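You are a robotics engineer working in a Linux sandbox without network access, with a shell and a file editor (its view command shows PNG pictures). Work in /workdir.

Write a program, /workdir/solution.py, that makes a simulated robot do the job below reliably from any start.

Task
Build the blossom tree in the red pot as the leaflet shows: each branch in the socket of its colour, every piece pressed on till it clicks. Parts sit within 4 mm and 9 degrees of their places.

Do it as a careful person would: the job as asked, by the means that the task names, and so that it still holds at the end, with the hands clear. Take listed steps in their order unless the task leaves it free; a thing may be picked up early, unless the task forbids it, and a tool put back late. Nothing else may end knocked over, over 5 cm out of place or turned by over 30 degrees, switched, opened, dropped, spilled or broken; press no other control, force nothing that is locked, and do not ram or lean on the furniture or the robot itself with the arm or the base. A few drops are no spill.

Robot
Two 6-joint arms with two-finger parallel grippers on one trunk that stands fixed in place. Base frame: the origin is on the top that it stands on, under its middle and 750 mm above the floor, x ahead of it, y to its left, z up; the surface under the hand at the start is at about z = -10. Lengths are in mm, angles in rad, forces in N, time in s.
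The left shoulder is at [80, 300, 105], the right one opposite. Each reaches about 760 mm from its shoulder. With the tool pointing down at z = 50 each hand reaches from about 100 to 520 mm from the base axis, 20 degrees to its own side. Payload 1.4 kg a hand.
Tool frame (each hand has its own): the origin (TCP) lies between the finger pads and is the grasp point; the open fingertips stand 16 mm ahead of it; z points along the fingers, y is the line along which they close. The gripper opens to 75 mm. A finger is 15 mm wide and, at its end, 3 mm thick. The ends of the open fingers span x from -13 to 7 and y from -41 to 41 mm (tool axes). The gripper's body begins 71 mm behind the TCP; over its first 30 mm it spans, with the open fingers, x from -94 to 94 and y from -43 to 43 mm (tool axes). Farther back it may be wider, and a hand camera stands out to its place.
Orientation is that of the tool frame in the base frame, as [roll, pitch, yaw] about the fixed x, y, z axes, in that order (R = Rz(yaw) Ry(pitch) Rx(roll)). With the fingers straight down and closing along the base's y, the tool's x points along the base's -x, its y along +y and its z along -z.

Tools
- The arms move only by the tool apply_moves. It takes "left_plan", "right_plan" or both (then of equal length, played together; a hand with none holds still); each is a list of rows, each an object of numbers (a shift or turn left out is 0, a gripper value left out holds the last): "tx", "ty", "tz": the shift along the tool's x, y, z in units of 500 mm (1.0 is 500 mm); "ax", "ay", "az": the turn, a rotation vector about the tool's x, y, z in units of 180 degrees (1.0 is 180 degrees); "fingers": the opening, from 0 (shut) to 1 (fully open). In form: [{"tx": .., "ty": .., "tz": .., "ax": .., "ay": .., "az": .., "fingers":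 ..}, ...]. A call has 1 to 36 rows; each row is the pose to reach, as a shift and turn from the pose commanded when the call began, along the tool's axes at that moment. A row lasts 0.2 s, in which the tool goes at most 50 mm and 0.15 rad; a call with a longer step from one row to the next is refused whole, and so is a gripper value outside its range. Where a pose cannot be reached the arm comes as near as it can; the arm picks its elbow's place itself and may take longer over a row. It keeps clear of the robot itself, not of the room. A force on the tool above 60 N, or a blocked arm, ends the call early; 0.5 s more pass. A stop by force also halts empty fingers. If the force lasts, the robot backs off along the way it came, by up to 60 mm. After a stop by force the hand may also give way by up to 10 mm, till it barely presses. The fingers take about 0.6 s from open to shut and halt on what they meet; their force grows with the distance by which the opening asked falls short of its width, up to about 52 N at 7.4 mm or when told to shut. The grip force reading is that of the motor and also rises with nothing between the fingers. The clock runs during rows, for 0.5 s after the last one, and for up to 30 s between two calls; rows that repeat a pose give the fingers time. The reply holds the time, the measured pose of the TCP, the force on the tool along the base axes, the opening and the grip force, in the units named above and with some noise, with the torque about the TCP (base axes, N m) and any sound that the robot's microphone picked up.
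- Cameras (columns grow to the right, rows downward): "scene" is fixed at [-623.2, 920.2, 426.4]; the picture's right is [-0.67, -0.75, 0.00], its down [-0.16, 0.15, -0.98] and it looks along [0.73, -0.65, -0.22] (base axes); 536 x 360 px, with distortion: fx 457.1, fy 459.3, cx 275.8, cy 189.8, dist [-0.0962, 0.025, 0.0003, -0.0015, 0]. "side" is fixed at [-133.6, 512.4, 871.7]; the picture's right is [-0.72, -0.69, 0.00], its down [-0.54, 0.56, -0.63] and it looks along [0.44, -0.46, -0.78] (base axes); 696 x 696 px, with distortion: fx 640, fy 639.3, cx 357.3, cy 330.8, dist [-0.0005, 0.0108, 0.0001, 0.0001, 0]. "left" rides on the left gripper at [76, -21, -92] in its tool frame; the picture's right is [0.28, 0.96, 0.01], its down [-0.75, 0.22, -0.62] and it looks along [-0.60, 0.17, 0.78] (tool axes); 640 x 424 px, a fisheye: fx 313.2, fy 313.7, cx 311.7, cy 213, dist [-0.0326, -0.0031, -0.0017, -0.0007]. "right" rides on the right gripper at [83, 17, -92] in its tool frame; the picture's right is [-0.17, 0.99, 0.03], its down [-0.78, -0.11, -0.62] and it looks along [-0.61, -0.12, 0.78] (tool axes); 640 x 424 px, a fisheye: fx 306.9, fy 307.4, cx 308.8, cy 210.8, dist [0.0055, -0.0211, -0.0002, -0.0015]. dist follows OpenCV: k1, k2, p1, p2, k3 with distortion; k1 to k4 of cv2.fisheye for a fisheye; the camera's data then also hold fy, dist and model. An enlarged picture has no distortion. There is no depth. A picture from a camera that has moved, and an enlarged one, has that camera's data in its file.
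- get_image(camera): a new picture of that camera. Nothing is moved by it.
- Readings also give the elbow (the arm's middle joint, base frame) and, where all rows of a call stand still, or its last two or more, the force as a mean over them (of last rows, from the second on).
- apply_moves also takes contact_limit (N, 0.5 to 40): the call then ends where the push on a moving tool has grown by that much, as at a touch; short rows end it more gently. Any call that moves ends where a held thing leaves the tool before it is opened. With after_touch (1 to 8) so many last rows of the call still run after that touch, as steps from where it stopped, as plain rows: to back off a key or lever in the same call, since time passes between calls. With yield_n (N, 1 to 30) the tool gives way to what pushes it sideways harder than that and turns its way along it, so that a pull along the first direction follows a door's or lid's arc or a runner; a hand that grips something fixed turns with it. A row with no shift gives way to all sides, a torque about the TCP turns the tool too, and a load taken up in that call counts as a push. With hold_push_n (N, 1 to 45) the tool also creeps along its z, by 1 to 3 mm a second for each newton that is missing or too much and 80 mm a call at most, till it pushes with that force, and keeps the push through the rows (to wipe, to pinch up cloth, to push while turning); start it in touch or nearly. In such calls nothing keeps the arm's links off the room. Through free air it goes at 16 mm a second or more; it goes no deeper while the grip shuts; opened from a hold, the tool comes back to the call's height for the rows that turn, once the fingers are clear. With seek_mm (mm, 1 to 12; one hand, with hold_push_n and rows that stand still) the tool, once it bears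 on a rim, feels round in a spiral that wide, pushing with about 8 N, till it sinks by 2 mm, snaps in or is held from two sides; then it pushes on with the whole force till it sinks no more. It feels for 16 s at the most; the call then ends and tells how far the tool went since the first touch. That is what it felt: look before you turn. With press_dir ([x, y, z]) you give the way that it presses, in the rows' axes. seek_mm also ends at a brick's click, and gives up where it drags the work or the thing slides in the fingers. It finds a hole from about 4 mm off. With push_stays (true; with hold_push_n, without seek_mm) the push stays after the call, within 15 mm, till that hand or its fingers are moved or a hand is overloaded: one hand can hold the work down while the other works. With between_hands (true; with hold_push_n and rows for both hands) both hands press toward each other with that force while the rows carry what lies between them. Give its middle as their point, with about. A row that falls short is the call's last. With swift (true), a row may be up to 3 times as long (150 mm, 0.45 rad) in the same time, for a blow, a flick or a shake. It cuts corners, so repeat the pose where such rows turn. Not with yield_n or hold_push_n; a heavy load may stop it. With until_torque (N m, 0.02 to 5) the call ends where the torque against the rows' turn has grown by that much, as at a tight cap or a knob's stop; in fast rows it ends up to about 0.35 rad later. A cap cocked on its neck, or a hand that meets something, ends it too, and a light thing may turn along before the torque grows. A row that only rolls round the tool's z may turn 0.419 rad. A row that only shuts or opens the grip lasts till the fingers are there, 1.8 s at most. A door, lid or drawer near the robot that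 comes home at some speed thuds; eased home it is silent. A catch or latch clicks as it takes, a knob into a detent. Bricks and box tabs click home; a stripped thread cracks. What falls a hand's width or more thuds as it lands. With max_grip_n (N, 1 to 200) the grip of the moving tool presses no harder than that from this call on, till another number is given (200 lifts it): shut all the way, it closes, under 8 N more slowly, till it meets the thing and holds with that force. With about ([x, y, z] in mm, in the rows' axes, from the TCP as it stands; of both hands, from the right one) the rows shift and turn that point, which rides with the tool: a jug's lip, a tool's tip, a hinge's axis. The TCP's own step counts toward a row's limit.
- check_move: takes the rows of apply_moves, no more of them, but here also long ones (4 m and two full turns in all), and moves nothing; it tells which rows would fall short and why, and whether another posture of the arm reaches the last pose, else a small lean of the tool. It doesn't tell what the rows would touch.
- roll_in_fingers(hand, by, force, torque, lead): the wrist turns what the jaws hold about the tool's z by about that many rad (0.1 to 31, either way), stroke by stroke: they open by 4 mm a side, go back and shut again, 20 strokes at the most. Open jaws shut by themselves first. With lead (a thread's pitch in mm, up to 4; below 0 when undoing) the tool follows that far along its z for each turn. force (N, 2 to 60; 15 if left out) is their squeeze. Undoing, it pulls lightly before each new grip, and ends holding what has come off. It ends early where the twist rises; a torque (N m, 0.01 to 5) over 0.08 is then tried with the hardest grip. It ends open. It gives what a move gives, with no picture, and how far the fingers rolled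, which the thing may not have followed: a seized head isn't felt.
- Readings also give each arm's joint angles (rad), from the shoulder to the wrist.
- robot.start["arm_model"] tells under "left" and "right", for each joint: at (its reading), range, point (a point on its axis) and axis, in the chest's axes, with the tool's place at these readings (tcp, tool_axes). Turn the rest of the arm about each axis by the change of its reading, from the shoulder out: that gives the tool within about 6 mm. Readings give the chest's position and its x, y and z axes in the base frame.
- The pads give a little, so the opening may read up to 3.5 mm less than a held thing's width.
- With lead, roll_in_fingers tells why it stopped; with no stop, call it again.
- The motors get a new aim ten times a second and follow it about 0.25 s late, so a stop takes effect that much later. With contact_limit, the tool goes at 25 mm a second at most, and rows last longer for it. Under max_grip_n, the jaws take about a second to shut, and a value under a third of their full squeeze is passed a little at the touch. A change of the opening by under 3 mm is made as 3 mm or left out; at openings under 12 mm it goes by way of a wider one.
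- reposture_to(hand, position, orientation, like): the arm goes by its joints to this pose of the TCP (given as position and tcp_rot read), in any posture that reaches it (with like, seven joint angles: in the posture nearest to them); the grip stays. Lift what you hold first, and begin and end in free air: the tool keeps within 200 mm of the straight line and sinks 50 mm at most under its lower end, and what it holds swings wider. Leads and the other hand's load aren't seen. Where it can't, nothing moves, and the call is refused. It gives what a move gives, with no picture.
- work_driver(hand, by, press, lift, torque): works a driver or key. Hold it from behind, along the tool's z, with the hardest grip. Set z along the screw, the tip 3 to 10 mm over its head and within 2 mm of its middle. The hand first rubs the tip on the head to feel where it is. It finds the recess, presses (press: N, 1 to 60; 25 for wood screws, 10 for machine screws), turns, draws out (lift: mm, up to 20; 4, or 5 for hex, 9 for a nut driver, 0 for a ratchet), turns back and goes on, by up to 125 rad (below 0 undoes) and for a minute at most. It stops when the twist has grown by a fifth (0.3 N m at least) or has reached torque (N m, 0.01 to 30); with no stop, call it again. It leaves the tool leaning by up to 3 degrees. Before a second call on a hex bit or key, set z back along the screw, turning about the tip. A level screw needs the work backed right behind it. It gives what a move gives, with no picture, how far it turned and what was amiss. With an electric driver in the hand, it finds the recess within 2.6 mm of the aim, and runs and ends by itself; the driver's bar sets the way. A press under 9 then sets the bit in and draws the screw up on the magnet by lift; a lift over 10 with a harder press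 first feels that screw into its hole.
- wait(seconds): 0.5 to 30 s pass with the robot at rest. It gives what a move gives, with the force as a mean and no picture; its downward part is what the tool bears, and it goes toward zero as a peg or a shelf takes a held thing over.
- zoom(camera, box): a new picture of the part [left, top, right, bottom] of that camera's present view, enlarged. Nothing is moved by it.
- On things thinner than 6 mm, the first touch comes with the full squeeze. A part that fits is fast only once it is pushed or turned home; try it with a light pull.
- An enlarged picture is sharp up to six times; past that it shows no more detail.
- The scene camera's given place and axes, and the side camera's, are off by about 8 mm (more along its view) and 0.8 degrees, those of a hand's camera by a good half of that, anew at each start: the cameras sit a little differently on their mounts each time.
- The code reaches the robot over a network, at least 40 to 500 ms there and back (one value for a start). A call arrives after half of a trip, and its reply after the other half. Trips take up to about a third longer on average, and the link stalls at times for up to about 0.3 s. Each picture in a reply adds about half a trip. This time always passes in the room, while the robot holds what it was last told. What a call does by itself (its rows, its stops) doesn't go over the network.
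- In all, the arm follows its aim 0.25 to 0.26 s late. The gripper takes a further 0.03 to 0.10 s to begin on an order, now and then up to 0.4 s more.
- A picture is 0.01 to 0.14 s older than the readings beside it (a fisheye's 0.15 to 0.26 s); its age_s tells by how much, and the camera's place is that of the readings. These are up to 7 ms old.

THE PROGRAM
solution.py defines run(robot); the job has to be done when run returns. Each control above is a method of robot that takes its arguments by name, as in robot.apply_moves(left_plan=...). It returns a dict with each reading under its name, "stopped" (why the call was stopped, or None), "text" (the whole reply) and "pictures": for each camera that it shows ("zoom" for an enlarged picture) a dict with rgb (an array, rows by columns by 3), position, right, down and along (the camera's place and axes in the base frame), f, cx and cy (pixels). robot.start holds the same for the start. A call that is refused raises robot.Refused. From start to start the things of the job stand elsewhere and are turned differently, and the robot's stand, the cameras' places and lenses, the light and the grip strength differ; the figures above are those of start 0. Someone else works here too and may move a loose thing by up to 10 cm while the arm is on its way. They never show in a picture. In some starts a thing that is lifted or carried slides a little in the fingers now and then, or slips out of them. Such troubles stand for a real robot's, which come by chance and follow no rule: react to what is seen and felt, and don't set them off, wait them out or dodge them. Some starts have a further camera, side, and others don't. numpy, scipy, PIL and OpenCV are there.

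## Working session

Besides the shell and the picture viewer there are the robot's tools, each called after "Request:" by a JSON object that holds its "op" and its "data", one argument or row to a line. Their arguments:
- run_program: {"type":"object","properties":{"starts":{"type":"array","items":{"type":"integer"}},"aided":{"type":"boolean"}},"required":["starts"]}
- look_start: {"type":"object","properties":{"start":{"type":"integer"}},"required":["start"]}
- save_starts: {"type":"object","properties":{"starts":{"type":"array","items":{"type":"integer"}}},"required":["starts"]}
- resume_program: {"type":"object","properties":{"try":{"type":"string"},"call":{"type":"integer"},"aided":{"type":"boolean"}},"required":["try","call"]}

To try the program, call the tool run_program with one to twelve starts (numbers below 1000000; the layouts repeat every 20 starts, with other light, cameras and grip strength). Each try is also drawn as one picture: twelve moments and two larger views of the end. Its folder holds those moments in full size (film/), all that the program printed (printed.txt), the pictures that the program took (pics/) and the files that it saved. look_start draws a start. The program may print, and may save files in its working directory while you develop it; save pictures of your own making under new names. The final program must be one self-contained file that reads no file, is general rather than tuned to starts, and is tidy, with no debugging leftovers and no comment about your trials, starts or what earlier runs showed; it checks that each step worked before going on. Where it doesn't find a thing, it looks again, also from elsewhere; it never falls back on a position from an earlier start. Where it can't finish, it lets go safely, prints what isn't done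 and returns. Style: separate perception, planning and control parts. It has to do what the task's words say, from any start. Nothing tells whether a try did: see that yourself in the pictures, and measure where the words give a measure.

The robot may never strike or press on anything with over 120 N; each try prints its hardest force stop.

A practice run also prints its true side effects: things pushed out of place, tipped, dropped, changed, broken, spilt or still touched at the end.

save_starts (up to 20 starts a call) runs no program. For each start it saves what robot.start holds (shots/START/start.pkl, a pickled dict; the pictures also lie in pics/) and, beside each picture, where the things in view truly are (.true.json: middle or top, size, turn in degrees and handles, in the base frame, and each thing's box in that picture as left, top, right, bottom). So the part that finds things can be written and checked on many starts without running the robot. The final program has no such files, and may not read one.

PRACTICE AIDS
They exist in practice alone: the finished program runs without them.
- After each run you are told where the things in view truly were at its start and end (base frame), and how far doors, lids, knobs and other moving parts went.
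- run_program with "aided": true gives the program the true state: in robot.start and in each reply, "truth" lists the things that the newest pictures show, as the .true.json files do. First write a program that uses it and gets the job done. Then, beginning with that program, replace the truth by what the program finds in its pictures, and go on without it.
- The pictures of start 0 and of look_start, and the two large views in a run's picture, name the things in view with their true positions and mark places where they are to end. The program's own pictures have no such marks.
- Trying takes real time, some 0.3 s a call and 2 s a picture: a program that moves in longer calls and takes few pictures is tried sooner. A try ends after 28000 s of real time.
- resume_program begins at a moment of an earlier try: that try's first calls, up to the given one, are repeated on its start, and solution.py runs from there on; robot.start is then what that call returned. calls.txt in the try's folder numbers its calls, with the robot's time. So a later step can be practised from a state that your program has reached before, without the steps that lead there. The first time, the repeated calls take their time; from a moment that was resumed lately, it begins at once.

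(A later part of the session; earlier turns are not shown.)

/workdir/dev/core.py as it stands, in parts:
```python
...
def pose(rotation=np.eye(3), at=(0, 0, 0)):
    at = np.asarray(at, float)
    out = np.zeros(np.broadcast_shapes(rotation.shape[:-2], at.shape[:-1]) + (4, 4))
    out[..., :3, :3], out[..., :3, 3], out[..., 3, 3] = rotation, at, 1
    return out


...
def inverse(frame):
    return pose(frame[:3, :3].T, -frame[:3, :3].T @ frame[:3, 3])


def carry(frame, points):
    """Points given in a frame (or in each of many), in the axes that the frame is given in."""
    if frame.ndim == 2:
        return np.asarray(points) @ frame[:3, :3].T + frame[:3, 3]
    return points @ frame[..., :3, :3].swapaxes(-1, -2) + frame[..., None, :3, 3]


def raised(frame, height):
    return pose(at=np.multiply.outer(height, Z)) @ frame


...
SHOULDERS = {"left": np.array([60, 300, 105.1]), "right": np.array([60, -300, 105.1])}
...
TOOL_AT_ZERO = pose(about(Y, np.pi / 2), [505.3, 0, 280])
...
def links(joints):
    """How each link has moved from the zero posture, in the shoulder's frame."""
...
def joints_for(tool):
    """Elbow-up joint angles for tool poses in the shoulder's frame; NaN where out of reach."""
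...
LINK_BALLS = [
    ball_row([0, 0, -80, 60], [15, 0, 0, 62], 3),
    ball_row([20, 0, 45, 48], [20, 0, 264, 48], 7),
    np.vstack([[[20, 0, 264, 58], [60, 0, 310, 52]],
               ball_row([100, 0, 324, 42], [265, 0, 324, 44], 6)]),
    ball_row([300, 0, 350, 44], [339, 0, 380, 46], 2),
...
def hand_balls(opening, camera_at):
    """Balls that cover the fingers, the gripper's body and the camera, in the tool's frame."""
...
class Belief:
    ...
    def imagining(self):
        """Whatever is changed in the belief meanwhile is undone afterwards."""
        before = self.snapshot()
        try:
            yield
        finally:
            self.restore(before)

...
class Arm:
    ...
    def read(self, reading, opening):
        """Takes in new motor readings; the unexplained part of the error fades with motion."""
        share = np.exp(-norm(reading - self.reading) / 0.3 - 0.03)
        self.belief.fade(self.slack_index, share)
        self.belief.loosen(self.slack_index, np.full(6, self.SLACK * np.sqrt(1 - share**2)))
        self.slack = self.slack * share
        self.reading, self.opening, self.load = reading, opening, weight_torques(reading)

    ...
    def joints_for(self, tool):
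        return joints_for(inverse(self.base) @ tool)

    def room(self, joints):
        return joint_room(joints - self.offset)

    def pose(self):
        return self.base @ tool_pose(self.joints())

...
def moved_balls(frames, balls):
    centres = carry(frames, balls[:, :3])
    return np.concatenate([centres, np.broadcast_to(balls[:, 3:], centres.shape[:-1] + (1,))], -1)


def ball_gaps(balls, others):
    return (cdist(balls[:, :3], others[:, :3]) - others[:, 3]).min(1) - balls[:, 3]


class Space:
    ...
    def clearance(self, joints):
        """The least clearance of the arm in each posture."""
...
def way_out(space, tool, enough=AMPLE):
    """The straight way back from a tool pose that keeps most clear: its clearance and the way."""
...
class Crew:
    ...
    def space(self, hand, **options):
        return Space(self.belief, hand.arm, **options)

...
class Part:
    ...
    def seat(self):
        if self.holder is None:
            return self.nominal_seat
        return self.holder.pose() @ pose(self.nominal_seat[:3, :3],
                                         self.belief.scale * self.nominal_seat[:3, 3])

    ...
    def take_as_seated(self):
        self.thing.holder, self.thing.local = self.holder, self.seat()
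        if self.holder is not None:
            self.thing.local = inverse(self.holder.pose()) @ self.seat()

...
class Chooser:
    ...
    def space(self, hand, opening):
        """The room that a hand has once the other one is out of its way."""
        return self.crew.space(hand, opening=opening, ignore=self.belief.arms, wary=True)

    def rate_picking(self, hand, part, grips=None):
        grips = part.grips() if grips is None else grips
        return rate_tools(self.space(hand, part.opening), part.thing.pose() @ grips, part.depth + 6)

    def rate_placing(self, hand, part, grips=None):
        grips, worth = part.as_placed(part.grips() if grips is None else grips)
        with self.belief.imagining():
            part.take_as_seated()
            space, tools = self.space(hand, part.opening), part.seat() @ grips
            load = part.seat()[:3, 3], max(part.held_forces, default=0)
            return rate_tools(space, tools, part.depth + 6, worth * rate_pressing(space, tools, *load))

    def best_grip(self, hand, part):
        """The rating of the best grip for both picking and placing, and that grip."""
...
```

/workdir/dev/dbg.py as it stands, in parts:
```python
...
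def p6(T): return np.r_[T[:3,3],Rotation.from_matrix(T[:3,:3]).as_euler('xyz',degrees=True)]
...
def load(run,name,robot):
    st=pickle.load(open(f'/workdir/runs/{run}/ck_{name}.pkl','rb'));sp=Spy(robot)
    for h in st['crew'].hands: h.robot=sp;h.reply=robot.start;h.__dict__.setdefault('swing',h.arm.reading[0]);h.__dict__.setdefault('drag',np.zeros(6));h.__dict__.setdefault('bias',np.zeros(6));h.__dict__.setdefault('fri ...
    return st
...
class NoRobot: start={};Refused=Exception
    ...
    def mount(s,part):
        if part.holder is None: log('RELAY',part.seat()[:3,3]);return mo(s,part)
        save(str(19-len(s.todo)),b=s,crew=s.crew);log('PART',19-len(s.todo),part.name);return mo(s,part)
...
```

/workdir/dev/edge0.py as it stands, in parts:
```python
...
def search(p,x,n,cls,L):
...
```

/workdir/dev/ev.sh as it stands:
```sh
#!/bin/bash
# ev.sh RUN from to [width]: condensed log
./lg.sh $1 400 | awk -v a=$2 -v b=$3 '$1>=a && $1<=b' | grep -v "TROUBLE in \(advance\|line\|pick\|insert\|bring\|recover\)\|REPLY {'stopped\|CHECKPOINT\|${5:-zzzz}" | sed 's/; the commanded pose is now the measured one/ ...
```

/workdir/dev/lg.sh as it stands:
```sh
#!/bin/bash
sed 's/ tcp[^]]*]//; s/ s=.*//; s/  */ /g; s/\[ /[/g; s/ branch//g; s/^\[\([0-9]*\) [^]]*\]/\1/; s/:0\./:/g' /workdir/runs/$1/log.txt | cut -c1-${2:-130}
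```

View /workdir/runs/043_start42/film.png

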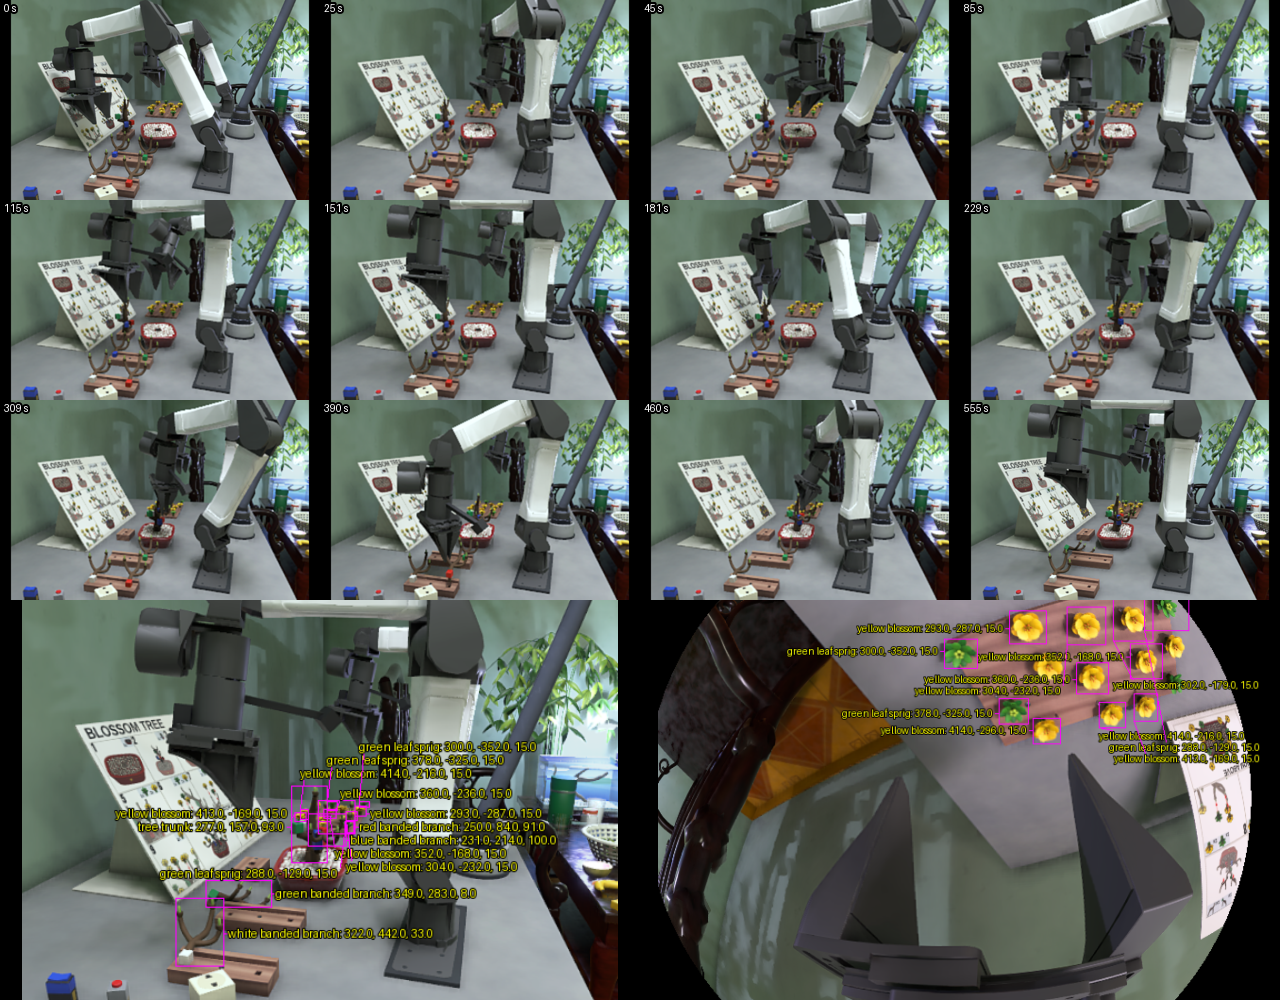

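```bash
cd /workdir/dev; ./ev.sh 043_start45 338 372 190 "path\|turn_seat" | sed 's/ oth.*//' | head -50
```

```text
338 line e[1. -0.1 0.1] r F[1 0 0] op42.2 g0 
339 locate 339 right loc bl:96
340 line e[0.5 0.1 -0.9] r F[0 0 1] op42.2 g0 
341 grip r F[0 -1 1] op26.3 g7 
342 line e[-0.8 0.1 -0.9] r F[0 0 0] op26.3 g7 
343 locate 343 right loc bl:79
343 pick DONE False local[4.7 -0. 23.8 -172.8 13. 31.5]
346 bring DONE off[-4.9 1.3 19.1 -0.3 0.6 -0.4] False local[4.7 -0. 23.8 -172.8 13. 31.5]
348 see 347 right bl:91 pot:93 trunk:64 red:71 blue:86 white:88 green:63 sprig:94 
348 see 348 left bl:80 trunk:88 red:86 white:94 sprig:88 
348 watch off[-5.5 0.8 19.4 -0.3 0.7 -1. ]
349 line e[-0.9 0.1 -0.6] r F[1 1 1] op26.3 g7 off[0.7 -0.5 12.5 -0.1 0. -0.1]
351 see 350 right bl:90 pot:93 trunk:68 red:75 blue:87 white:88 green:62 sprig:90 
351 see 351 left bl:83 trunk:66 red:80 white:87 sprig:91 
351 watch off[0.9 -0.7 12.7 -0.1 -0. -0.2]
352 line e[-0.7 0.9 0.1] r F[0 -1 -1] op26.3 g8 off[0.1 -1.2 12.3 -0.2 0.1 0. ]
353 line e[-0.9 0.4 -0. ] r F[1 0 0] op26.3 g8 off[0.6 -0.8 12.1 -0.1 -0.1 0.1]
354 line e[-0.2 -0.6 -1. ] r F[-2 -3 -2] op26.3 g8 off[0.6 0.5 11.1 0.1 -0.2 0.1]
355 feel_down r F[0 -1 0] op29.5 g8 off[-0. 0.2 3.3 -0.1 0.2 0.1]
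356 line e[-0.2 -0.3 1.4] r F[0 0 1] op29.5 g8 off[0.2 0.1 1.9 -0.1 0.2 0.1]
356 press r [180. -11. 150. 180. 15. -120.] d [-0.3 -0.7 -10.6] (7, 0.08) st [0. 0.07 0.07 0.04 0. -0. ]
357 push [0. 1. 5.] 29.5 off[0.1 0.8 0.3 0.3 -0. -0.1] tip [0.5 -0.5 -1.6] [-0.5 -0.1 -0.2]
358 push [-0. -0. 7.] 29.5 off[0.3 0.4 0.1 0.3 -0. -0. ] tip [0.1 -0.3 -1.8] [-0.5 -0.1 -0.1]
359 push [1. -1. 8.] 29.5 off[0.6 0. -0.1 0.4 0.1 -0.1] tip [-0.4 -0.1 -2. ] [-0.5 -0.2 -0.1]
360 push [-0. -2. 10.] 29.5 off[1.1 -0.1 -0.6 0.3 -0.1 0.2] tip [-0.9 -0.2 -2.5] [-0.5 0.1 0.2]
361 push [-1. -1. 13.] 29.5 off[1.2 0.3 -1.2 0.5 -0.2 0. ] tip [-0.7 -0.6 -3.1] [-0.7 0.1 -0. ]
362 push [2. 3. 6.] 27.7 off[15.7 12.1 -25.6 4.7 -5.3 -0.2] tip [-7.6 -17. -27.5] [-6.9 2.5 0.1]
363 push [-2. -4. -4.] 27.6 off[4. 1.6 -3.7 1. -0.9 0.1] tip [-2.6 -2.9 -5.6] [-1.5 0.4 0.1]
363 insert DONE off[4. 1.6 -3.7 1. -0.9 0.1] False local[4.5 -0.1 24. -172.4 12.8 32.5]
364 grip r F[0 1 0] op41.6 g0 off[-0. -0. 0. 0. 0. -0.]
365 line e[0.8 -0.3 0.5] r F[0 2 1] op41.6 g0 off[-0. -0. 0. 0. 0. -0.]
367 see 366 right pot:89 trunk:78 red:67 white:80 green:81 sprig:84 
367 see 367 left trunk:94 red:74 white:81 sprig:89 
367 see 366 right pot:90 trunk:73 red:63 white:79 green:81 sprig:91 
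367 see 367 left trunk:1.00 red:74 white:79 sprig:89 
367 see 366 right pot:90 trunk:73 red:63 white:79 green:81 sprig:91 
367 see 367 left trunk:1.00 red:74 white:79 sprig:89 
367 TROUBLE in watch the bl or its seat is not where it should be
367 TROUBLE in release the bl or its seat is not where it should be
367 PRINT bl red (left): the bl or its seat is not where it should be
370 see 370 right pot:95 trunk:91 red:80 blue:97 white:92 green:90 sprig:92 
```

```bash
cd /workdir/dev; f(){ ./ev.sh $1 $2 $3 190 | grep "press \|push \|PRINT\|heard" | sed 's/ off\[\([^ ]* [^ ]* [^ ]*\)[^]]*\]/ o[\1]/; s/ oth.*//; s/ st .*//; s/tip.*//'; echo; }; f 043_start45 535 555; f 043_start45 622 640; f 043_start45 700 711; f 043_start46 318 335; f 043_start46 485 497; f 043_start46 770 784
```

```text
544 press r [143. 132. 160. -179. 25. -69.] d [1. -2.1 -10.6] (7, 0.08)
545 push [-2. -5. 1.] 29.2 o[0.5 -0.1 -0.5] 
546 push [-1. -1. 6.] 29.2 o[0.6 0.3 -0.7] 
547 push [-1. -2. 6.] 29.2 o[0.7 0.5 -1.] 
548 push [-0. -3. 8.] 29.2 o[0.9 0.6 -1.6] 
549 push [1. -1. 12.] 29.2 o[0.9 1. -2.3] 
550 push [-1. -1. 5.] 27.0 o[7.6 10.6 -31.] 
551 push [-0. 0. -0.] 27.0 o[1.2 1.5 -3.1] 
552 REPLY {'heard': 'thud'}
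555 PRINT bl blue (left): the bl or its seat is not where it should be

630 press r [142. 129. 158. -179. 35. -64.] d [2. -3.9 -9.6] (7, 0.08)
631 push [1. 1. 5.] 29.2 o[0.5 0.5 -0.3] 
632 push [0. 1. 6.] 29.2 o[1. 0.6 -0.8] 
633 push [2. 2. 10.] 29.2 o[0.7 0.8 -1.3] 
634 push [0. 0. 13.] 29.1 o[0.9 0.9 -2.1] 
635 push [-1. -3. 5.] 27.6 o[2.5 17.3 -29.2] 
636 push [4. 6. 3.] 27.4 o[0.5 1.9 -4.3] 
637 REPLY {'heard': 'thud'}
640 PRINT bl blue (left): the bl or its seat is not where it should be

703 press r [139. 126. 163. 180. 25. -62.] d [1.7 -2.9 -13.6] (7, 0.08)
704 push [-1. -2. 2.] 29.1 o[0.2 0. -0.3] 
705 push [-2. -5. 3.] 29.1 o[0.4 0.4 -0.8] 
706 push [2. 4. 11.] 29.1 o[0.2 0.5 -0.7] 
707 push [-1. -1. 11.] 29.1 o[-0.3 0.3 -1.4] 
708 push [-1. -4. 12.] 29.1 o[-0.5 0.8 -2.] 
709 push [-1. -2. 14.] 29.1 o[-1. 1.3 -2.8] 
711 PRINT bl blue (left): stopped in row 12 (right hand): the held thing left the tool

326 press r [205. -32. 153. 180. 25. -140.] d [-2.5 -2.1 -10.1] (7, 0.08)
327 push [0. 0. 4.] 29.6 o[-0.1 0.4 0.4] 
328 push [-0. -0. 6.] 29.6 o[0.1 0.5 0.1] 
329 push [0. 1. 8.] 29.6 o[0.2 0.5 -0.4] 
330 push [-1. -1. 2.] 27.8 o[13.9 12.2 -22.8] 
331 push [0. 1. -1.] 27.8 o[3.5 0.3 -3.3] 
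335 PRINT bl red (left): the bl or its seat is not where it should be

490 press r [218. 115. 163. -180. 36. -86.] d [0.5 -4.5 -11.7] (7, 0.08)
491 push [0. 1. 6.] 29.2 o[1.5 0.5 -0.2] 
492 push [0. -1. 7.] 29.2 o[1.2 0.2 -0.7] 
493 push [-0. 0. 8.] 29.2 o[0.9 0.6 -1.1] 
494 push [-1. -3. 9.] 29.2 o[0.5 0.8 -2.2] 
495 push [1. -0. 15.] 29.2 o[-0.3 1. -3.5] 
497 PRINT bl blue (left): stopped in row 5 (right hand): the held thing left the tool

777 press r [304. 92. 189. -180. 36. -128.] d [-2.7 -4.3 -11.3] (7, 0.08)
778 push [-1. -3. 2.] 29.2 o[0.5 0.6 -0.1] 
779 push [-1. -3. 5.] 29.2 o[0.3 0.8 -0.6] 
780 push [-2. -2. 7.] 29.2 o[0.5 1. -1.2] 
781 push [-1. -1. 9.] 29.2 o[-0.3 1. -2.] 
782 push [-2. -4. 10.] 29.2 o[-1.4 1. -3.4] 
784 PRINT bl green (left): stopped in row 6 (right hand): the held thing left the tool
```

```bash
cd /workdir/dev; cat > snaps.py <<'E'
import sys,re,glob
# per part: h<step>=held snap at commanded force, p<force>=fingertip snap, X<force>=came off
HF=(4,6,8,11,14,17,20);PF=(8,12,16,19,22,25,28,31)
for pat in sys.argv[1:]:
  for d in sorted(glob.glob('/workdir/runs/'+pat)):
    o=[];L=open(d+'/log.txt').read().split('\n');k=0;p=0
    for i,l in enumerate(L):
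        m=re.search(r'PART (\d+)',l)
        if m:
            p=int(m[1]);o.append(' | ' if p in (5,8,11,14,17) else ' ')
        if '] press ' in l: k=0;mx=0
        m=re.search(r'push \[(.*?)\] ([\d.]+) .*tip \[(.*?)\]',l)
        if m:
            mx=max(mx,float(m[1].split()[2]));held=float(m[2])>3;F=(HF if held else PF)[min(k,6+(not held))];k+=1
            if 'snap' in L[i-1]: o.append(f"{mx:.0f}" if p<5 else f"{'h' if held else 'p'}{F}")
            if p>4 and float(m[3].split()[2])<-12: o.append(f"X{F}")
        elif 'snap' in L[i-1]: o.append('0')
        if 'PRINT' in l and 'left the tool' in l: o.append('L')
    print(d.split('_start')[-1],''.join(o))
E
python3 snaps.py "043_*"
```

```text
40  18 18 29 24 19 | 0 h6 h4 | h4 h6 h4 | h4 h4 h4 | h4 h4 h6 | h4 h6
41  8 31 31 18 28 | h11 h11 h6 | h17 h6 p8 | h14 h8 h8 | h14 h11 h8 | h11 h8
42  27 20 26 L
43  10 20 13 13 12 | h6 h6 h6 | h6 h14X14 h8 | h4 h8 p12 | h6 h11 p8 | h8 h11
44  0
45  8 32 30 30 37 | h8 X17p28 p25 | h11 X17X14L
46  35 30 33 29 30 | h11 X11h11 p12 | h6 Lh11 p16 | h6 h14 p12 | h11 L
47  10 13 12 11 13 | h11 h4 h4 | h8 0 h4 | h11 h4 h6 | h6 h4 h4 | h4 h4
48  9 31 32 28 30 | p28 h20 p19 | p28 h17 p19 | p25 p16 p16 | p31 p22 p22 | h17 h20X20
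49  11 10 23 12 12 | h11 h4 h6 | h4 h4 h6 | h8 h4 h4 | h6 h6 h8 | h4 h6
50  10 10 12 13 11 | h14 h6 p8 | h11 h14 h8 | h14 h6 h6 | h11 h8 p8 | h8 h8
51  22 13 32 17 20 | h14 h4 h4 | h14 h4 h6 | h11 h4 h4 | p16 h4 h4 | h4 h4
```

```bash
cd /workdir/dev; cat > q.py <<'E'
from dbg import *
def body(arm,q,op,nominal=False):
    base=pose(at=SHOULDERS[arm.side]) if nominal else arm.base
    q=q if nominal else q+arm.offset
    F=[base@f for f in links(q)];F[5]=F[5]@TOOL_AT_ZERO
    return [moved_balls(f,b) for f,b in zip(F,LINK_BALLS+[hand_balls(op,arm.mount[:3,3])])],F
for run,n,q in (('043_start42',199,[-0.24,-0.1,-0.03,1.38,0.01,-0.01]),('043_start44',89,[-0.88,0.11,0.26,1.21,-0.2,0.76]),('043_start51',107,[-0.64,-0.195,0.425,1.29,-0.17,0.64])):
    p=pickle.load(open(f'/workdir/runs/{run}/pic_{n:04d}.pkl','rb'));L,R=p.arm.belief.arms
    print(run,R.reading,R.opening,L.opening)
    for nom in (0,1):
        A,FA=body(L,np.array(q),L.opening,nom);B,FB=body(R,R.reading,R.opening,nom)
        G=np.array([[ball_gaps(a,b).min() for b in B] for a in A]);i,j=np.unravel_index(G.argmin(),G.shape)
        k=ball_gaps(A[i],B[j]).argmin();m=ball_gaps(B[j],A[i]).argmin()
        print(nom,i,j,G.min().round(),carry(inverse(FA[i]),A[i][k,:3]),carry(inverse(FB[j]),B[j][m,:3]))
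    P=[np.array([carry(F[2],[265,0,324]),carry(F[3],[339,0,324]),carry(F[4],[420,0,324]),carry(F[4],[505,0,324]),F[5][:3,3]]) for F in (FA,FB)]
    print(cdist(*P).round())
E
python3 q.py
```

```text
043_start42 [ 1.16  0.68 -0.55  0.77  0.87 -0.27] 75.0 0.0
0 5 3 -19.0 [-10. -32. -86.] [339.  -0. 380.]
1 5 3 -27.0 [-10. -32. -86.] [339.  -0. 380.]
[[195. 208. 237. 289. 322.]
 [165. 155. 183. 240. 270.]
 [168. 125. 148. 205. 228.]
 [209. 145. 153. 200. 211.]
 [202. 132. 119. 157. 168.]]
043_start44 [ 0.64  0.17  0.15  0.87  0.4  -0.02] 74.6 14.6
0 3 5 -1.0 [339.   0. 380.] [-67.84  48.75 -60.  ]
1 3 5 7.0 [339.   0. 380.] [-67.84  48.75 -60.  ]
[[192. 194. 198. 234. 248.]
 [210. 187. 161. 175. 187.]
 [249. 207. 155. 135. 135.]
 [309. 256. 190. 138. 123.]
 [337. 286. 218. 161. 155.]]
043_start51 [ 0.78  0.43 -0.25  1.03  0.59 -0.22] 74.7 15.9
0 3 5 28.0 [339.  -0. 380.] [-67.84  48.8  -60.  ]
1 3 5 15.0 [339.   0. 380.] [-67.84  48.8  -60.  ]
[[223. 227. 215. 233. 257.]
 [230. 212. 174. 171. 195.]
 [257. 219. 156. 118. 136.]
 [307. 255. 180. 111. 110.]
 [341. 291. 217. 146. 152.]]
```

```bash
cd /workdir/dev; ./ev.sh 043_start46 784 830 150 "path\|turn_seat\|line e" | head -30; ./ev.sh 043_start45 555 580 150 "path\|turn_seat\|line e\|see"; ./ev.sh 043_start45 640 683 150 "path\|turn_seat\|line e\|see"; cat m.py
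```

```text
784 PRINT bl green (left): stopped in row 6 (right hand): the held thing left the tool
787 locate 787 right loc bl:00
787 locate 787 right loc bl:00
789 bring DONE off[-1.2 1.2 15.9 0.4 0.9 -0.2] False local[10.7 -0.2 21.8 179.9 -35.7 179.8]
790 see 790 right | miss
790 see 790 right | miss
790 see 790 right | miss
790 watch off[-1.3 1.2 16.1 0.5 0.8 -0.3]
792 see 792 right | miss
792 see 792 right | miss
792 see 792 right | miss
792 watch off[-0. 0.4 13.8 0.2 0.6 -0.1]
793 feel_down r F[0 0 0] op25.2 g6 off[1.1 -0.6 4.4 0. 0.7 -0. ]
794 press r [358. -122. 21. 180. 35. -135.] d [-3.3 -3.4 -11.4] (7, 0.08) st [0. 0. 0. 0.01 -0. -0. ]
795 push [-1. -0. 1.] 25.2 off[-5.1 1.8 -4.7 0.4 1.9 -0. ] tip [-5.1 -2.5 -5.9] [-0.5 1. -0. ] oth -0.5
796 push [2. 2. -1.] 25.2 off[-3. 1. -4. 0.2 1.6 0.1] tip [-3.1 -1.6 -5.2] [-0.4 0.7 0.1] oth -0.2
796 insert DONE off[-3. 1. -4. 0.2 1.6 0.1] False local[10.7 -0.2 21.8 179.9 -35.7 179.8]
797 grip r F[-1 0 -1] op42.0 g0 off[0. 0. 0. 0. 0. 0.]
799 see 799 right | miss
799 see 799 right | miss
799 see 799 right | miss
799 watch off[0. 0. 0. 0. 0. 0.]
799 release DONE off[0. 0. 0. 0. 0. 0.] False local[360. -120. -4.4 0. 0. 45. ]
802 see 802 left pot:81 trunk:89 red:83 blue:79 white:75 green:79 sprig:96 sprig:92 bl:93 bl:84 sprig:92 bl:92 sprig:84 bl:98 bl:87 bl:96 
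813 find_flowers 4/4
813 best_flower right 0.32 [375. -106. 18.]
815 locate 815 right loc bl:00
815 locate 815 right loc bl:00
815 PRINT bl green (left): the bl is not where it was
825 find_flowers 4/4
555 TROUBLE in watch the bl or its seat is not where it should be
555 TROUBLE in release the bl or its seat is not where it should be
555 PRINT bl blue (left): the bl or its seat is not where it should be
562 locate 562 left loc bl:00
562 locate 562 left loc bl:00
565 locate 565 right loc bl:00
565 locate 565 right loc bl:00
575 find_flowers 10/10
575 best_flower right 0.35 [171. -502. 15.]
577 locate 577 right loc bl:00
577 locate 577 right loc bl:00
577 PRINT bl blue (left): the bl is not where it was
640 TROUBLE in watch the bl or its seat is not where it should be
640 TROUBLE in release the bl or its seat is not where it should be
640 PRINT bl blue (left): the bl or its seat is not where it should be
646 locate 646 left loc bl:00
646 locate 646 left loc bl:00
649 locate 649 right loc bl:00
649 locate 649 right loc bl:00
680 find_flowers 8/10
680 best_flower right 0.35 [245. -78. 15.]
682 locate 682 right loc bl:00
682 locate 682 right loc bl:93
682 PRINT bl blue (left): there is too little room to grip the bl
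682 best_flower right 0.34 [335. -190. 15.]
import sys,cv2,numpy as np
# usage: m.py out cols width files...
out,cols,w=sys.argv[1],int(sys.argv[2]),int(sys.argv[3]); fs=sys.argv[4:]
ims=[]
for f in fs:
    im=cv2.imread(f)
    s=w/im.shape[1]
    im=cv2.resize(im,None,fx=s,fy=s,interpolation=cv2.INTER_AREA if s<1 else cv2.INTER_CUBIC)
    cv2.putText(im,f.split('/')[-1][:-4],(4,14),0,0.5,(0,0,0),3);cv2.putText(im,f.split('/')[-1][:-4],(4,14),0,0.5,(255,255,255),1)
    ims.append(im)
rows=[]
for i in range(0,len(ims),cols):
    r=ims[i:i+cols]; h=max(x.shape[0] for x in r)
    R=np.zeros((h,w*cols,3),np.uint8)
    for j,x in enumerate(r): R[:x.shape[0],j*w:j*w+min(w,x.shape[1])]=x[:,:w]
    rows.append(R)
cv2.imwrite('/workdir/view/'+out+'.png',np.vstack(rows))
```

```bash
cd /workdir/dev; rm -f ../view/a.png; R=../runs/043_start4; ls ${R}6/ov_080* ${R}6/ov_081* | xargs -n1 basename | tr '\n' ' '; python3 m.py a 3 450 ${R}6/ov_0787.jpg ${R}6/ov_0807.jpg ${R}6/ov_0815.jpg ${R}5/ov_0577.jpg ${R}5/ov_0682.jpg ${R}5/ov_0765.jpg
```

```text
ov_0802.jpg ov_0805.jpg ov_0807.jpg ov_0809.jpg ov_0811.jpg ov_0813.jpg ov_0815.jpg ov_0817.jpg ov_0819.jpg 
```

View /workdir/view/a.png

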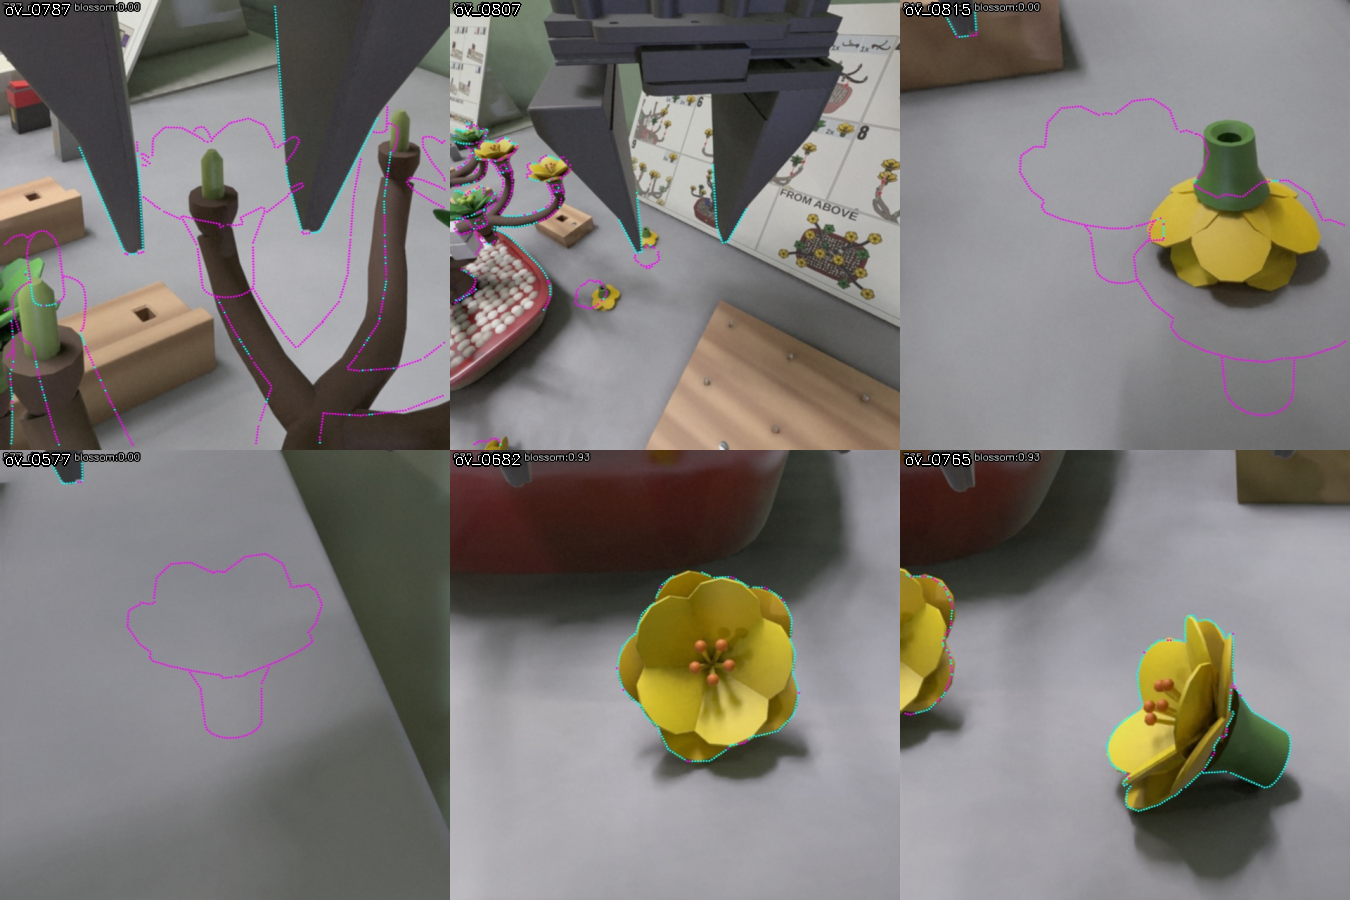

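```bash
cd /workdir/dev; ./ev.sh 043_start45 103 110 130 "path"; ./ev.sh 043_start45 131 135 130 path;  ./ev.sh 043_start45 150 162 130 | grep "pick DONE\|turn_seat"; echo; ./ev.sh 043_start47 103 107 130 path; ./ev.sh 043_start51 222 226 130 path; ./ev.sh 043_start40 149 160 130 "path\|see"
```

```text
104 locate 104 left loc blue:82
105 line e[-0.3 -0.3 -1.5] l F[0 -1 0] op16.9 g0 
106 locate 106 left loc blue:81
107 line e[-0.3 -0.7 -0.8] l F[-1 -1 1] op16.9 g0 
108 grip l F[1 -2 2] op10.0 g53 
109 line e[-1.6 0.7 -1.9] l F[-1 -1 -2] op9.9 g53 
110 locate 110 left loc blue:65
110 locate 110 left loc blue:58
110 pick DONE False local[-55.2 -4.2 37.2 -179.7 15.1 1.8]
110 turn_seat left 0.00
110 PRINT blue: the blue cannot be placed as it is held
131 locate 131 left loc blue:77
132 line e[0.4 0.1 -1. ] l F[1 0 1] op16.6 g0 
133 grip l F[0 0 1] op10.0 g53 
134 line e[-1.7 1. -1.1] l F[0 0 -1] op9.9 g53 
135 locate 135 left loc blue:67
135 locate 135 left loc blue:68
135 pick DONE False local[-56.6 -1.5 32.4 -178. 10.8 -1.4]
135 turn_seat left 0.00
135 PRINT blue: the blue cannot be placed as it is held
160 pick DONE False local[-56.6 -2.6 34.2 -177.9 10.7 -0.4]
160 turn_seat left 0.09

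103 locate 103 left loc blue:78
104 line e[-0.1 0.3 0.7] l F[1 0 1] op17.6 g0 
105 grip l F[1 -1 1] op8.1 g53 
106 line e[-1.9 0.9 -2.9] l F[1 0 -1] op8.1 g54 
107 locate 107 left loc blue:00
107 locate 107 left loc blue:54
107 pick DONE False local[-63.8 -7.4 41.4 -179.1 14.8 7. ]
107 turn_seat left 0.00
107 PRINT blue: the blue cannot be placed as it is held
222 locate 222 left loc green:88
223 line e[-1. 0.3 1.4] l F[0 1 1] op17.1 g0 
224 grip l F[2 1 1] op7.2 g60 
225 line e[0.4 -0. 0.8] l F[-1 1 0] op7.2 g60 
226 locate 226 left loc green:86
226 pick DONE False local[31.1 18.7 44.5 -168.7 9.4 -122.3]
226 turn_seat left 0.00
226 PRINT green: the green cannot be placed as it is held
149 line e[-0.7 0.4 -0.9] l F[0 -1 1] op7.3 g52 off[-0.2 -0.6 18.4 -0.2 0.2 -0.2]
151 watch off[-0.9 -0.5 18.4 -0.5 0.2 -0.3]
152 line e[-0.2 0.5 0.6] l F[0 -1 1] op7.3 g52 off[-0.4 -0.3 18.5 -0.1 -0.1 -0.1]
153 feel_down l F[1 -2 1] op7.3 g52 off[-0.5 1.3 11.7 0.4 -0. 0.2]
154 line e[-0.3 -1.5 -1. ] l F[-2 3 -1] op7.3 g52 off[1.6 0.2 -0.8 0.2 -0.3 -0. ]
154 insert DONE off[1.6 0.2 -0.8 0.2 -0.3 -0. ] False local[67.3 6.5 21.4 179.3 0. -175.8]
155 grip l F[-1 1 0] op17.4 g0 off[0. 0. 0. 0. 0. 0.]
156 line e[-0.8 0.1 -0.2] l F[0 1 -2] op17.4 g0 off[0. 0. 0. 0. 0. 0.]
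158 watch off[1.8 -0.1 5.2 1.7 4.6 1.1]
158 TROUBLE in release the red does not sit right
158 PRINT red: the red does not sit right
```

```bash
cd /workdir/dev; rm -f ../view/a.png; R=../runs/043_start4; python3 m.py a 3 480 ${R}5/ov_0110.jpg ${R}7/ov_0107.jpg ${R}0/ov_0157.jpg; ./ev.sh 043_start40 159 200 130 "path\|see\|line e\|push \|watch" | head -20
```

```text
164 locate 164 left loc red:95
167 locate 167 left loc red:95
169 locate 169 left loc red:91
171 grip l F[-2 1 2] op7.0 g52 off[1.5 -0.1 5.4 1.6 5. 1.3]
173 locate 173 left loc red:86
173 pick DONE off[0.2 -1.5 27. 1.3 5.5 0.9] False local[48.3 21.8 15. 164.6 -12.9 -127.5]
173 turn_seat left 0.34
175 bring DONE off[1. 0.8 25.1 0.5 -0.3 -0.2] False local[48.3 21.8 15. 164.6 -12.9 -127.5]
181 feel_down l F[3 -4 2] op7.0 g52 off[0. 0.7 9.9 0. -0.2 0.3]
182 insert DONE off[0.4 0.8 3.2 0.1 -0.1 0. ] False local[48. 21.7 15.5 164.8 -12.9 -127.7]
183 grip l F[0 0 0] op16.9 g0 off[0. 0. -0. -0. 0. 0.]
186 release DONE off[0.5 0.2 1.5 -0.5 -0.5 0.2] False local[-15.4 -27.2 38.9 -0.5 -0.5 -119.6]
188 choose_press 56 left None
193 press l [263. 100. 109. 155. 14. 134.] d [-3.6 1.1 -3.3] (10, 0.15) st [-0. 0.17 0.17 -0.07 -0.4 -0.11]
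197 REPLY {'heard': 'snap'}
```

View /workdir/view/a.png

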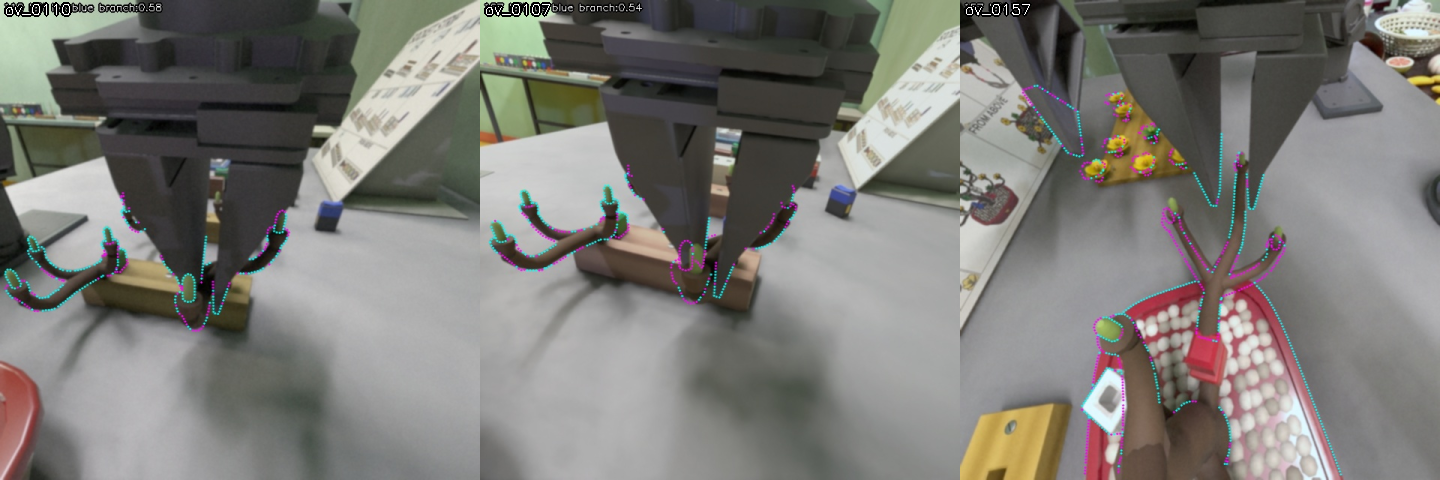

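```bash
cd /workdir/dev; grep -h "ease\|turn_tree" ../runs/043_start4[57]/log.txt ../runs/043_start51/log.txt | cut -c1-90; cat > q.py <<'E'
from dbg import *
for run,ck,loc in (('043_start45','1',[-55.2,-4.2,37.2,-179.7,15.1,1.8]),('043_start45','1',[-56.6,-1.5,32.4,-178,10.8,-1.4]),('043_start47','1',[-63.8,-7.4,41.4,-179.1,14.8,7]),('043_start51','3',[31.1,18.7,44.5,-168.7,9.4,-122.3])):
    b=load(run,ck,NoRobot)['b'];p=b.todo[0];h=b.crew.left;C=b.chooser
    r,g=C.best_grip(h,p);print(run,'best',round(r,3),p6(inverse(g)),'pick',C.rate_picking(h,p,g[None]),'place',C.rate_placing(h,p,g[None]))
    for G in (g,inverse(pose(Rotation.from_euler('xyz',loc[3:],degrees=True).as_matrix(),loc[:3]))):
      with b.belief.imagining():
        p.take_as_seated();sp=C.space(h,p.opening);T=p.seat()@G;q=h.arm.joints_for(T)
        print('   ',q,'room',h.arm.room(q).round(2),h.arm.room(h.arm.joints_for(raised(T,21))).round(2),'clr',sp.clearance(q),'out',way_out(sp,T)[0].round(1),'without itself',b.crew.space(h,opening=17,ignore=b.belief.arms+[p.thing],wary=True).clearance(q))
E
python3 q.py
```

```text
[96 185s 314] ease 1.09
[96 185s 314] turn_tree [197.02  74.41  39.09  -0.07   0.14  -0.69]
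[100 214s 342] release DONE off[ 0.2  0.2  0.5  0.  -0.2 -0. ] clicked=True local[ 0.2  0.
[123 263s 413] release DONE off[ 0.5 -0.5  0.7 -1.6  2.9 -0. ] clicked=False local[307.8 2
[148 314s 478] release DONE off[ 0.  -0.6  0.8  0.   0.1 -0.1] clicked=False local[307.5 2
[173 368s 552] release DONE off[ 1.  -0.1  1.5 -1.3  2.5  0.9] clicked=False local[-13.1  
[211 455s 686] release DONE off[ 0.7 -0.1  1.8 -0.4 -0.4 -0.6] clicked=False local[ -16.3 
[249 538s 791] release DONE off[ 0.3 -0.1  1.9 -0.4  3.2  1.6] clicked=False local[24.1 20
[287 628s 910] release DONE off[-0.3  0.   1.5 -0.4 -0.1 -0.3] clicked=False local[ 22.5 -
[332 742s 1032] release DONE off[-0.2 -0.1  0.1  0.2  0.6  1.4] clicked=True local[ 51.8 -
[367 826s 1120] TROUBLE in release the blossom or its seat is not where it should be
[419 962s 1247] release DONE off[-0.3 -0.2  1.4  0.5  0.3  0.1] clicked=False local[50.7 2
[466 1071s 1362] release DONE off[ 0.4 -0.3  1.1 -0.5  0.1 -0. ] clicked=False local[ 104.
[524 1228s 1536] release DONE off[-0.1  0.1  0.   0.   0.  -0.6] clicked=True local[ 49.2 
[555 1304s 1625] TROUBLE in release the blossom or its seat is not where it should be
[640 1502s 1802] TROUBLE in release the blossom or its seat is not where it should be
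[728 1719s 1986] release DONE off[0. 0. 0. 0. 0. 0.] clicked=False local[320.  -80.   -7.6
[94 173s 364] ease 1.47
[94 173s 364] turn_tree [274.46  31.09  44.62  -0.1    0.13 -12.42]
[98 204s 394] release DONE off[ 0.4  0.   0.4  0.  -0.3 -0.1] clicked=True local[ 0.4  0. 
[119 250s 462] release DONE off[ 0.  -1.3  0.6  1.3  0.1  2.9] clicked=False local[422.8 2
[148 317s 547] release DONE off[ 1.3 -0.1  1.6 -0.9  2.6  0.6] clicked=False local[-13.5  
[182 395s 660] release DONE off[ 0.9  0.2  1.5 -0.4 -0.4  0.1] clicked=False local[ -16.4 
[218 476s 788] release DONE off[ 0.4 -0.   2.  -0.2  3.1  1.6] clicked=False local[24.7 21
[253 555s 886] release DONE off[-0.3  0.   1.6 -0.4 -0.  -0.1] clicked=False local[ 23.  -
[294 650s 990] release DONE off[-0.  -0.   0.1 -0.5 -0.3  2.6] clicked=True local[  53.2  
[320 705s 1050] release DONE off[ 0.3  0.   0.1 -0.5 -0.5  0.6] clicked=True local[  51.9 
[346 761s 1111] release DONE off[-0.1 -0.1 -0.1 -0.4  0.3 -0.4] clicked=True local[ 106.8 
[374 826s 1175] release DONE off[-0.2  0.   0.1  0.  -0.   0. ] clicked=True local[ 50.3 -
[410 907s 1245] release DONE off[-0.2  0.1  0.   0.2 -0.1  0.2] clicked=True local[49.3 28
[437 964s 1300] release DONE off[-0.1  0.1  0.1  0.2 -0.  -0.4] clicked=True local[101.2  
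[467 1030s 1368] release DONE off[ 0.2  0.   0.1 -0.3 -0.3 -0.3] clicked=True local[ 46.7 
[495 1091s 1432] release DONE off[-0.1  0.1  0.  -0.2 -0.2 -0.3] clicked=True local[ 46.  
[521 1145s 1484] release DONE off[ 0.   0.  -0.1  0.4 -0.3 -0.2] clicked=True local[94.1  
[547 1200s 1540] release DONE off[ 0.2  0.2  0.  -0.3 -0.1  0.4] clicked=True local[ 43.6 
[575 1253s 1592] release DONE off[-0.1  0.   0.1  0.4  0.   0. ] clicked=True local[42.8 2
[600 1307s 1642] release DONE off[-0.2 -0.9  0.4 -0.   0.1  0.8] clicked=False local[ 320.
[626 1352s 1691] release DONE off[ 0.2 -0.3 -0.  -0.1 -0.2  0.3] clicked=True local[88.2  
[650 1404s 1749] release DONE off[-0.  -0.1  0.2 -0.  -0.2  0.4] clicked=True local[  -4.7
[675 1458s 1799] release DONE off[ 0.  -0.2  0.1  0.1  0.   0. ] clicked=True local[ -7.5 
[136 321s 457] ease 0.00
[136 321s 551] ease 0.00
[136 321s 641] ease 0.55
[136 321s 720] ease 0.00
[136 321s 793] ease 0.00
[139 361s 825] turn_tree [232.5  165.75  41.21   0.     0.    -5.84]
[143 365s 829] release DONE off[ 0.4  0.7  0.4  0.1 -0.1  0.1] clicked=True local[ 0.4  0.
[167 419s 885] release DONE off[ 0.9 -0.1  1.8 -0.4  2.9  0.8] clicked=False local[-13.   
[202 503s 970] release DONE off[ 0.5  0.2  1.6 -0.5 -0.5 -0.2] clicked=False local[ -15.8 
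[239 590s 1049] release DONE off[ 0.8 -0.1  1.1  1.4  3.1 -0.2] clicked=False local[190.3 
[271 672s 1124] release DONE off[-0.1 -0.1  2.1 -0.4  3.3  1.7] clicked=False local[23.7 2
[310 765s 1205] release DONE off[-0.2  0.   1.6 -0.4 -0.3 -0.1] clicked=False local[ 22.5 
[352 869s 1311] release DONE off[-0.1 -0.   0.2 -0.2 -0.1 -0.2] clicked=True local[  51.8 
[379 933s 1373] release DONE off[ 0.1 -0.1  0.1 -0.3 -0.2 -0.1] clicked=True local[ 50.6  
[409 1003s 1440] release DONE off[-0.1 -0.2  0.1 -0.4 -0.  -0.3] clicked=True local[103.8 
[439 1076s 1511] release DONE off[ 0.  -0.1  0.  -0.1  0.   0.2] clicked=True local[  49. 
[465 1137s 1570] release DONE off[ 0.  -0.1 -0.   0.2  0.   0.5] clicked=True local[ 48.1 
[494 1208s 1633] release DONE off[-0.2 -0.1  0.1  0.2  0.3  0.1] clicked=True local[ 98.5 
[524 1277s 1698] release DONE off[ 0.1  0.1  0.   0.1 -0.3 -0.3] clicked=True local[ 45.4 
[552 1344s 1759] release DONE off[-0.   0.  -0.  -0.5 -0.4 -0.9] clicked=True local[ 44.7 
[578 1404s 1813] release DONE off[-0.  -0.1 -0.  -0.5 -0.4 -0.2] clicked=True local[ 91.6 
[603 1459s 1854] release DONE off[ 0.6  0.7  0.9 -0.  -0.1 -0.1] clicked=False local[239.9
[634 1533s 1925] release DONE off[ 0.  -0.3  1.2 -0.1  0.2  0.1] clicked=False local[ 42.4
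[692 1683s 2074] release DONE off[-0.  -0.1  0.   0.2  0.3  0.3] clicked=True local[ 41.7 
[720 1744s 2133] release DONE off[ 0.2  0.1 -0.  -0.  -0.1 -0.1] clicked=True local[85.7  
[750 1814s 2203] release DONE off[-0.  -0.1  0.2 -0.   0.  -0.1] clicked=True local[ -4.5 
[770 1862s 2238] release DONE off[ 0.1  1.   0.2 -0.1 -0.3  0.2] clicked=False local[239.4
[799 1929s 2290] release DONE off[ 0.1 -0.1  0.   0.2 -0.1  0.4] clicked=True local[ -7.4 
043_start45 best 0.066 [ -54.27   -3.52   37.92 -179.96   15.      0.17] pick [0.2] place [0.33]
    [-0.89 -0.44  0.65  1.12 -0.09  0.27] room 0.42 0.34 clr [3.23] out 4.7 without itself [5.42]
    [-0.89 -0.45  0.66  1.12 -0.08  0.24] room 0.42 0.34 clr [-40.] out 3.5 without itself [-40.]
043_start45 best 0.066 [ -54.27   -3.52   37.92 -179.96   15.      0.17] pick [0.2] place [0.33]
    [-0.89 -0.44  0.65  1.12 -0.09  0.27] room 0.42 0.34 clr [3.23] out 4.7 without itself [5.42]
    [-0.95 -0.38  0.62  1.16 -0.02  0.25] room 0.39 0.3 clr [0.78] out 3.2 without itself [1.24]
043_start47 best 0.108 [ -63.66  -11.24   41.58 -178.2    14.89    6.98] pick [0.31] place [0.35]
    [-0.69 -0.12  0.39  1.08 -0.14  0.53] room 0.42 0.34 clr [3.35] out 4.6 without itself [7.2]
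    [-0.7  -0.11  0.38  1.09 -0.15  0.52] room 0.41 0.33 clr [0.43] out 1.3 without itself [7.13]
043_start51 best 0.037 [  32.52   18.6    43.08 -167.59    8.49 -123.84] pick [0.32] place [0.11]
    [ 0.04 -0.17  0.39  1.37 -0.26 -1.53] room 0.14 0.06 clr [3.33] out 3.4 without itself [13.58]
    [ 0.03 -0.15  0.37  1.4  -0.25 -1.57] room 0.11 0.03 clr [3.16] out -40.0 without itself [13.58]
```

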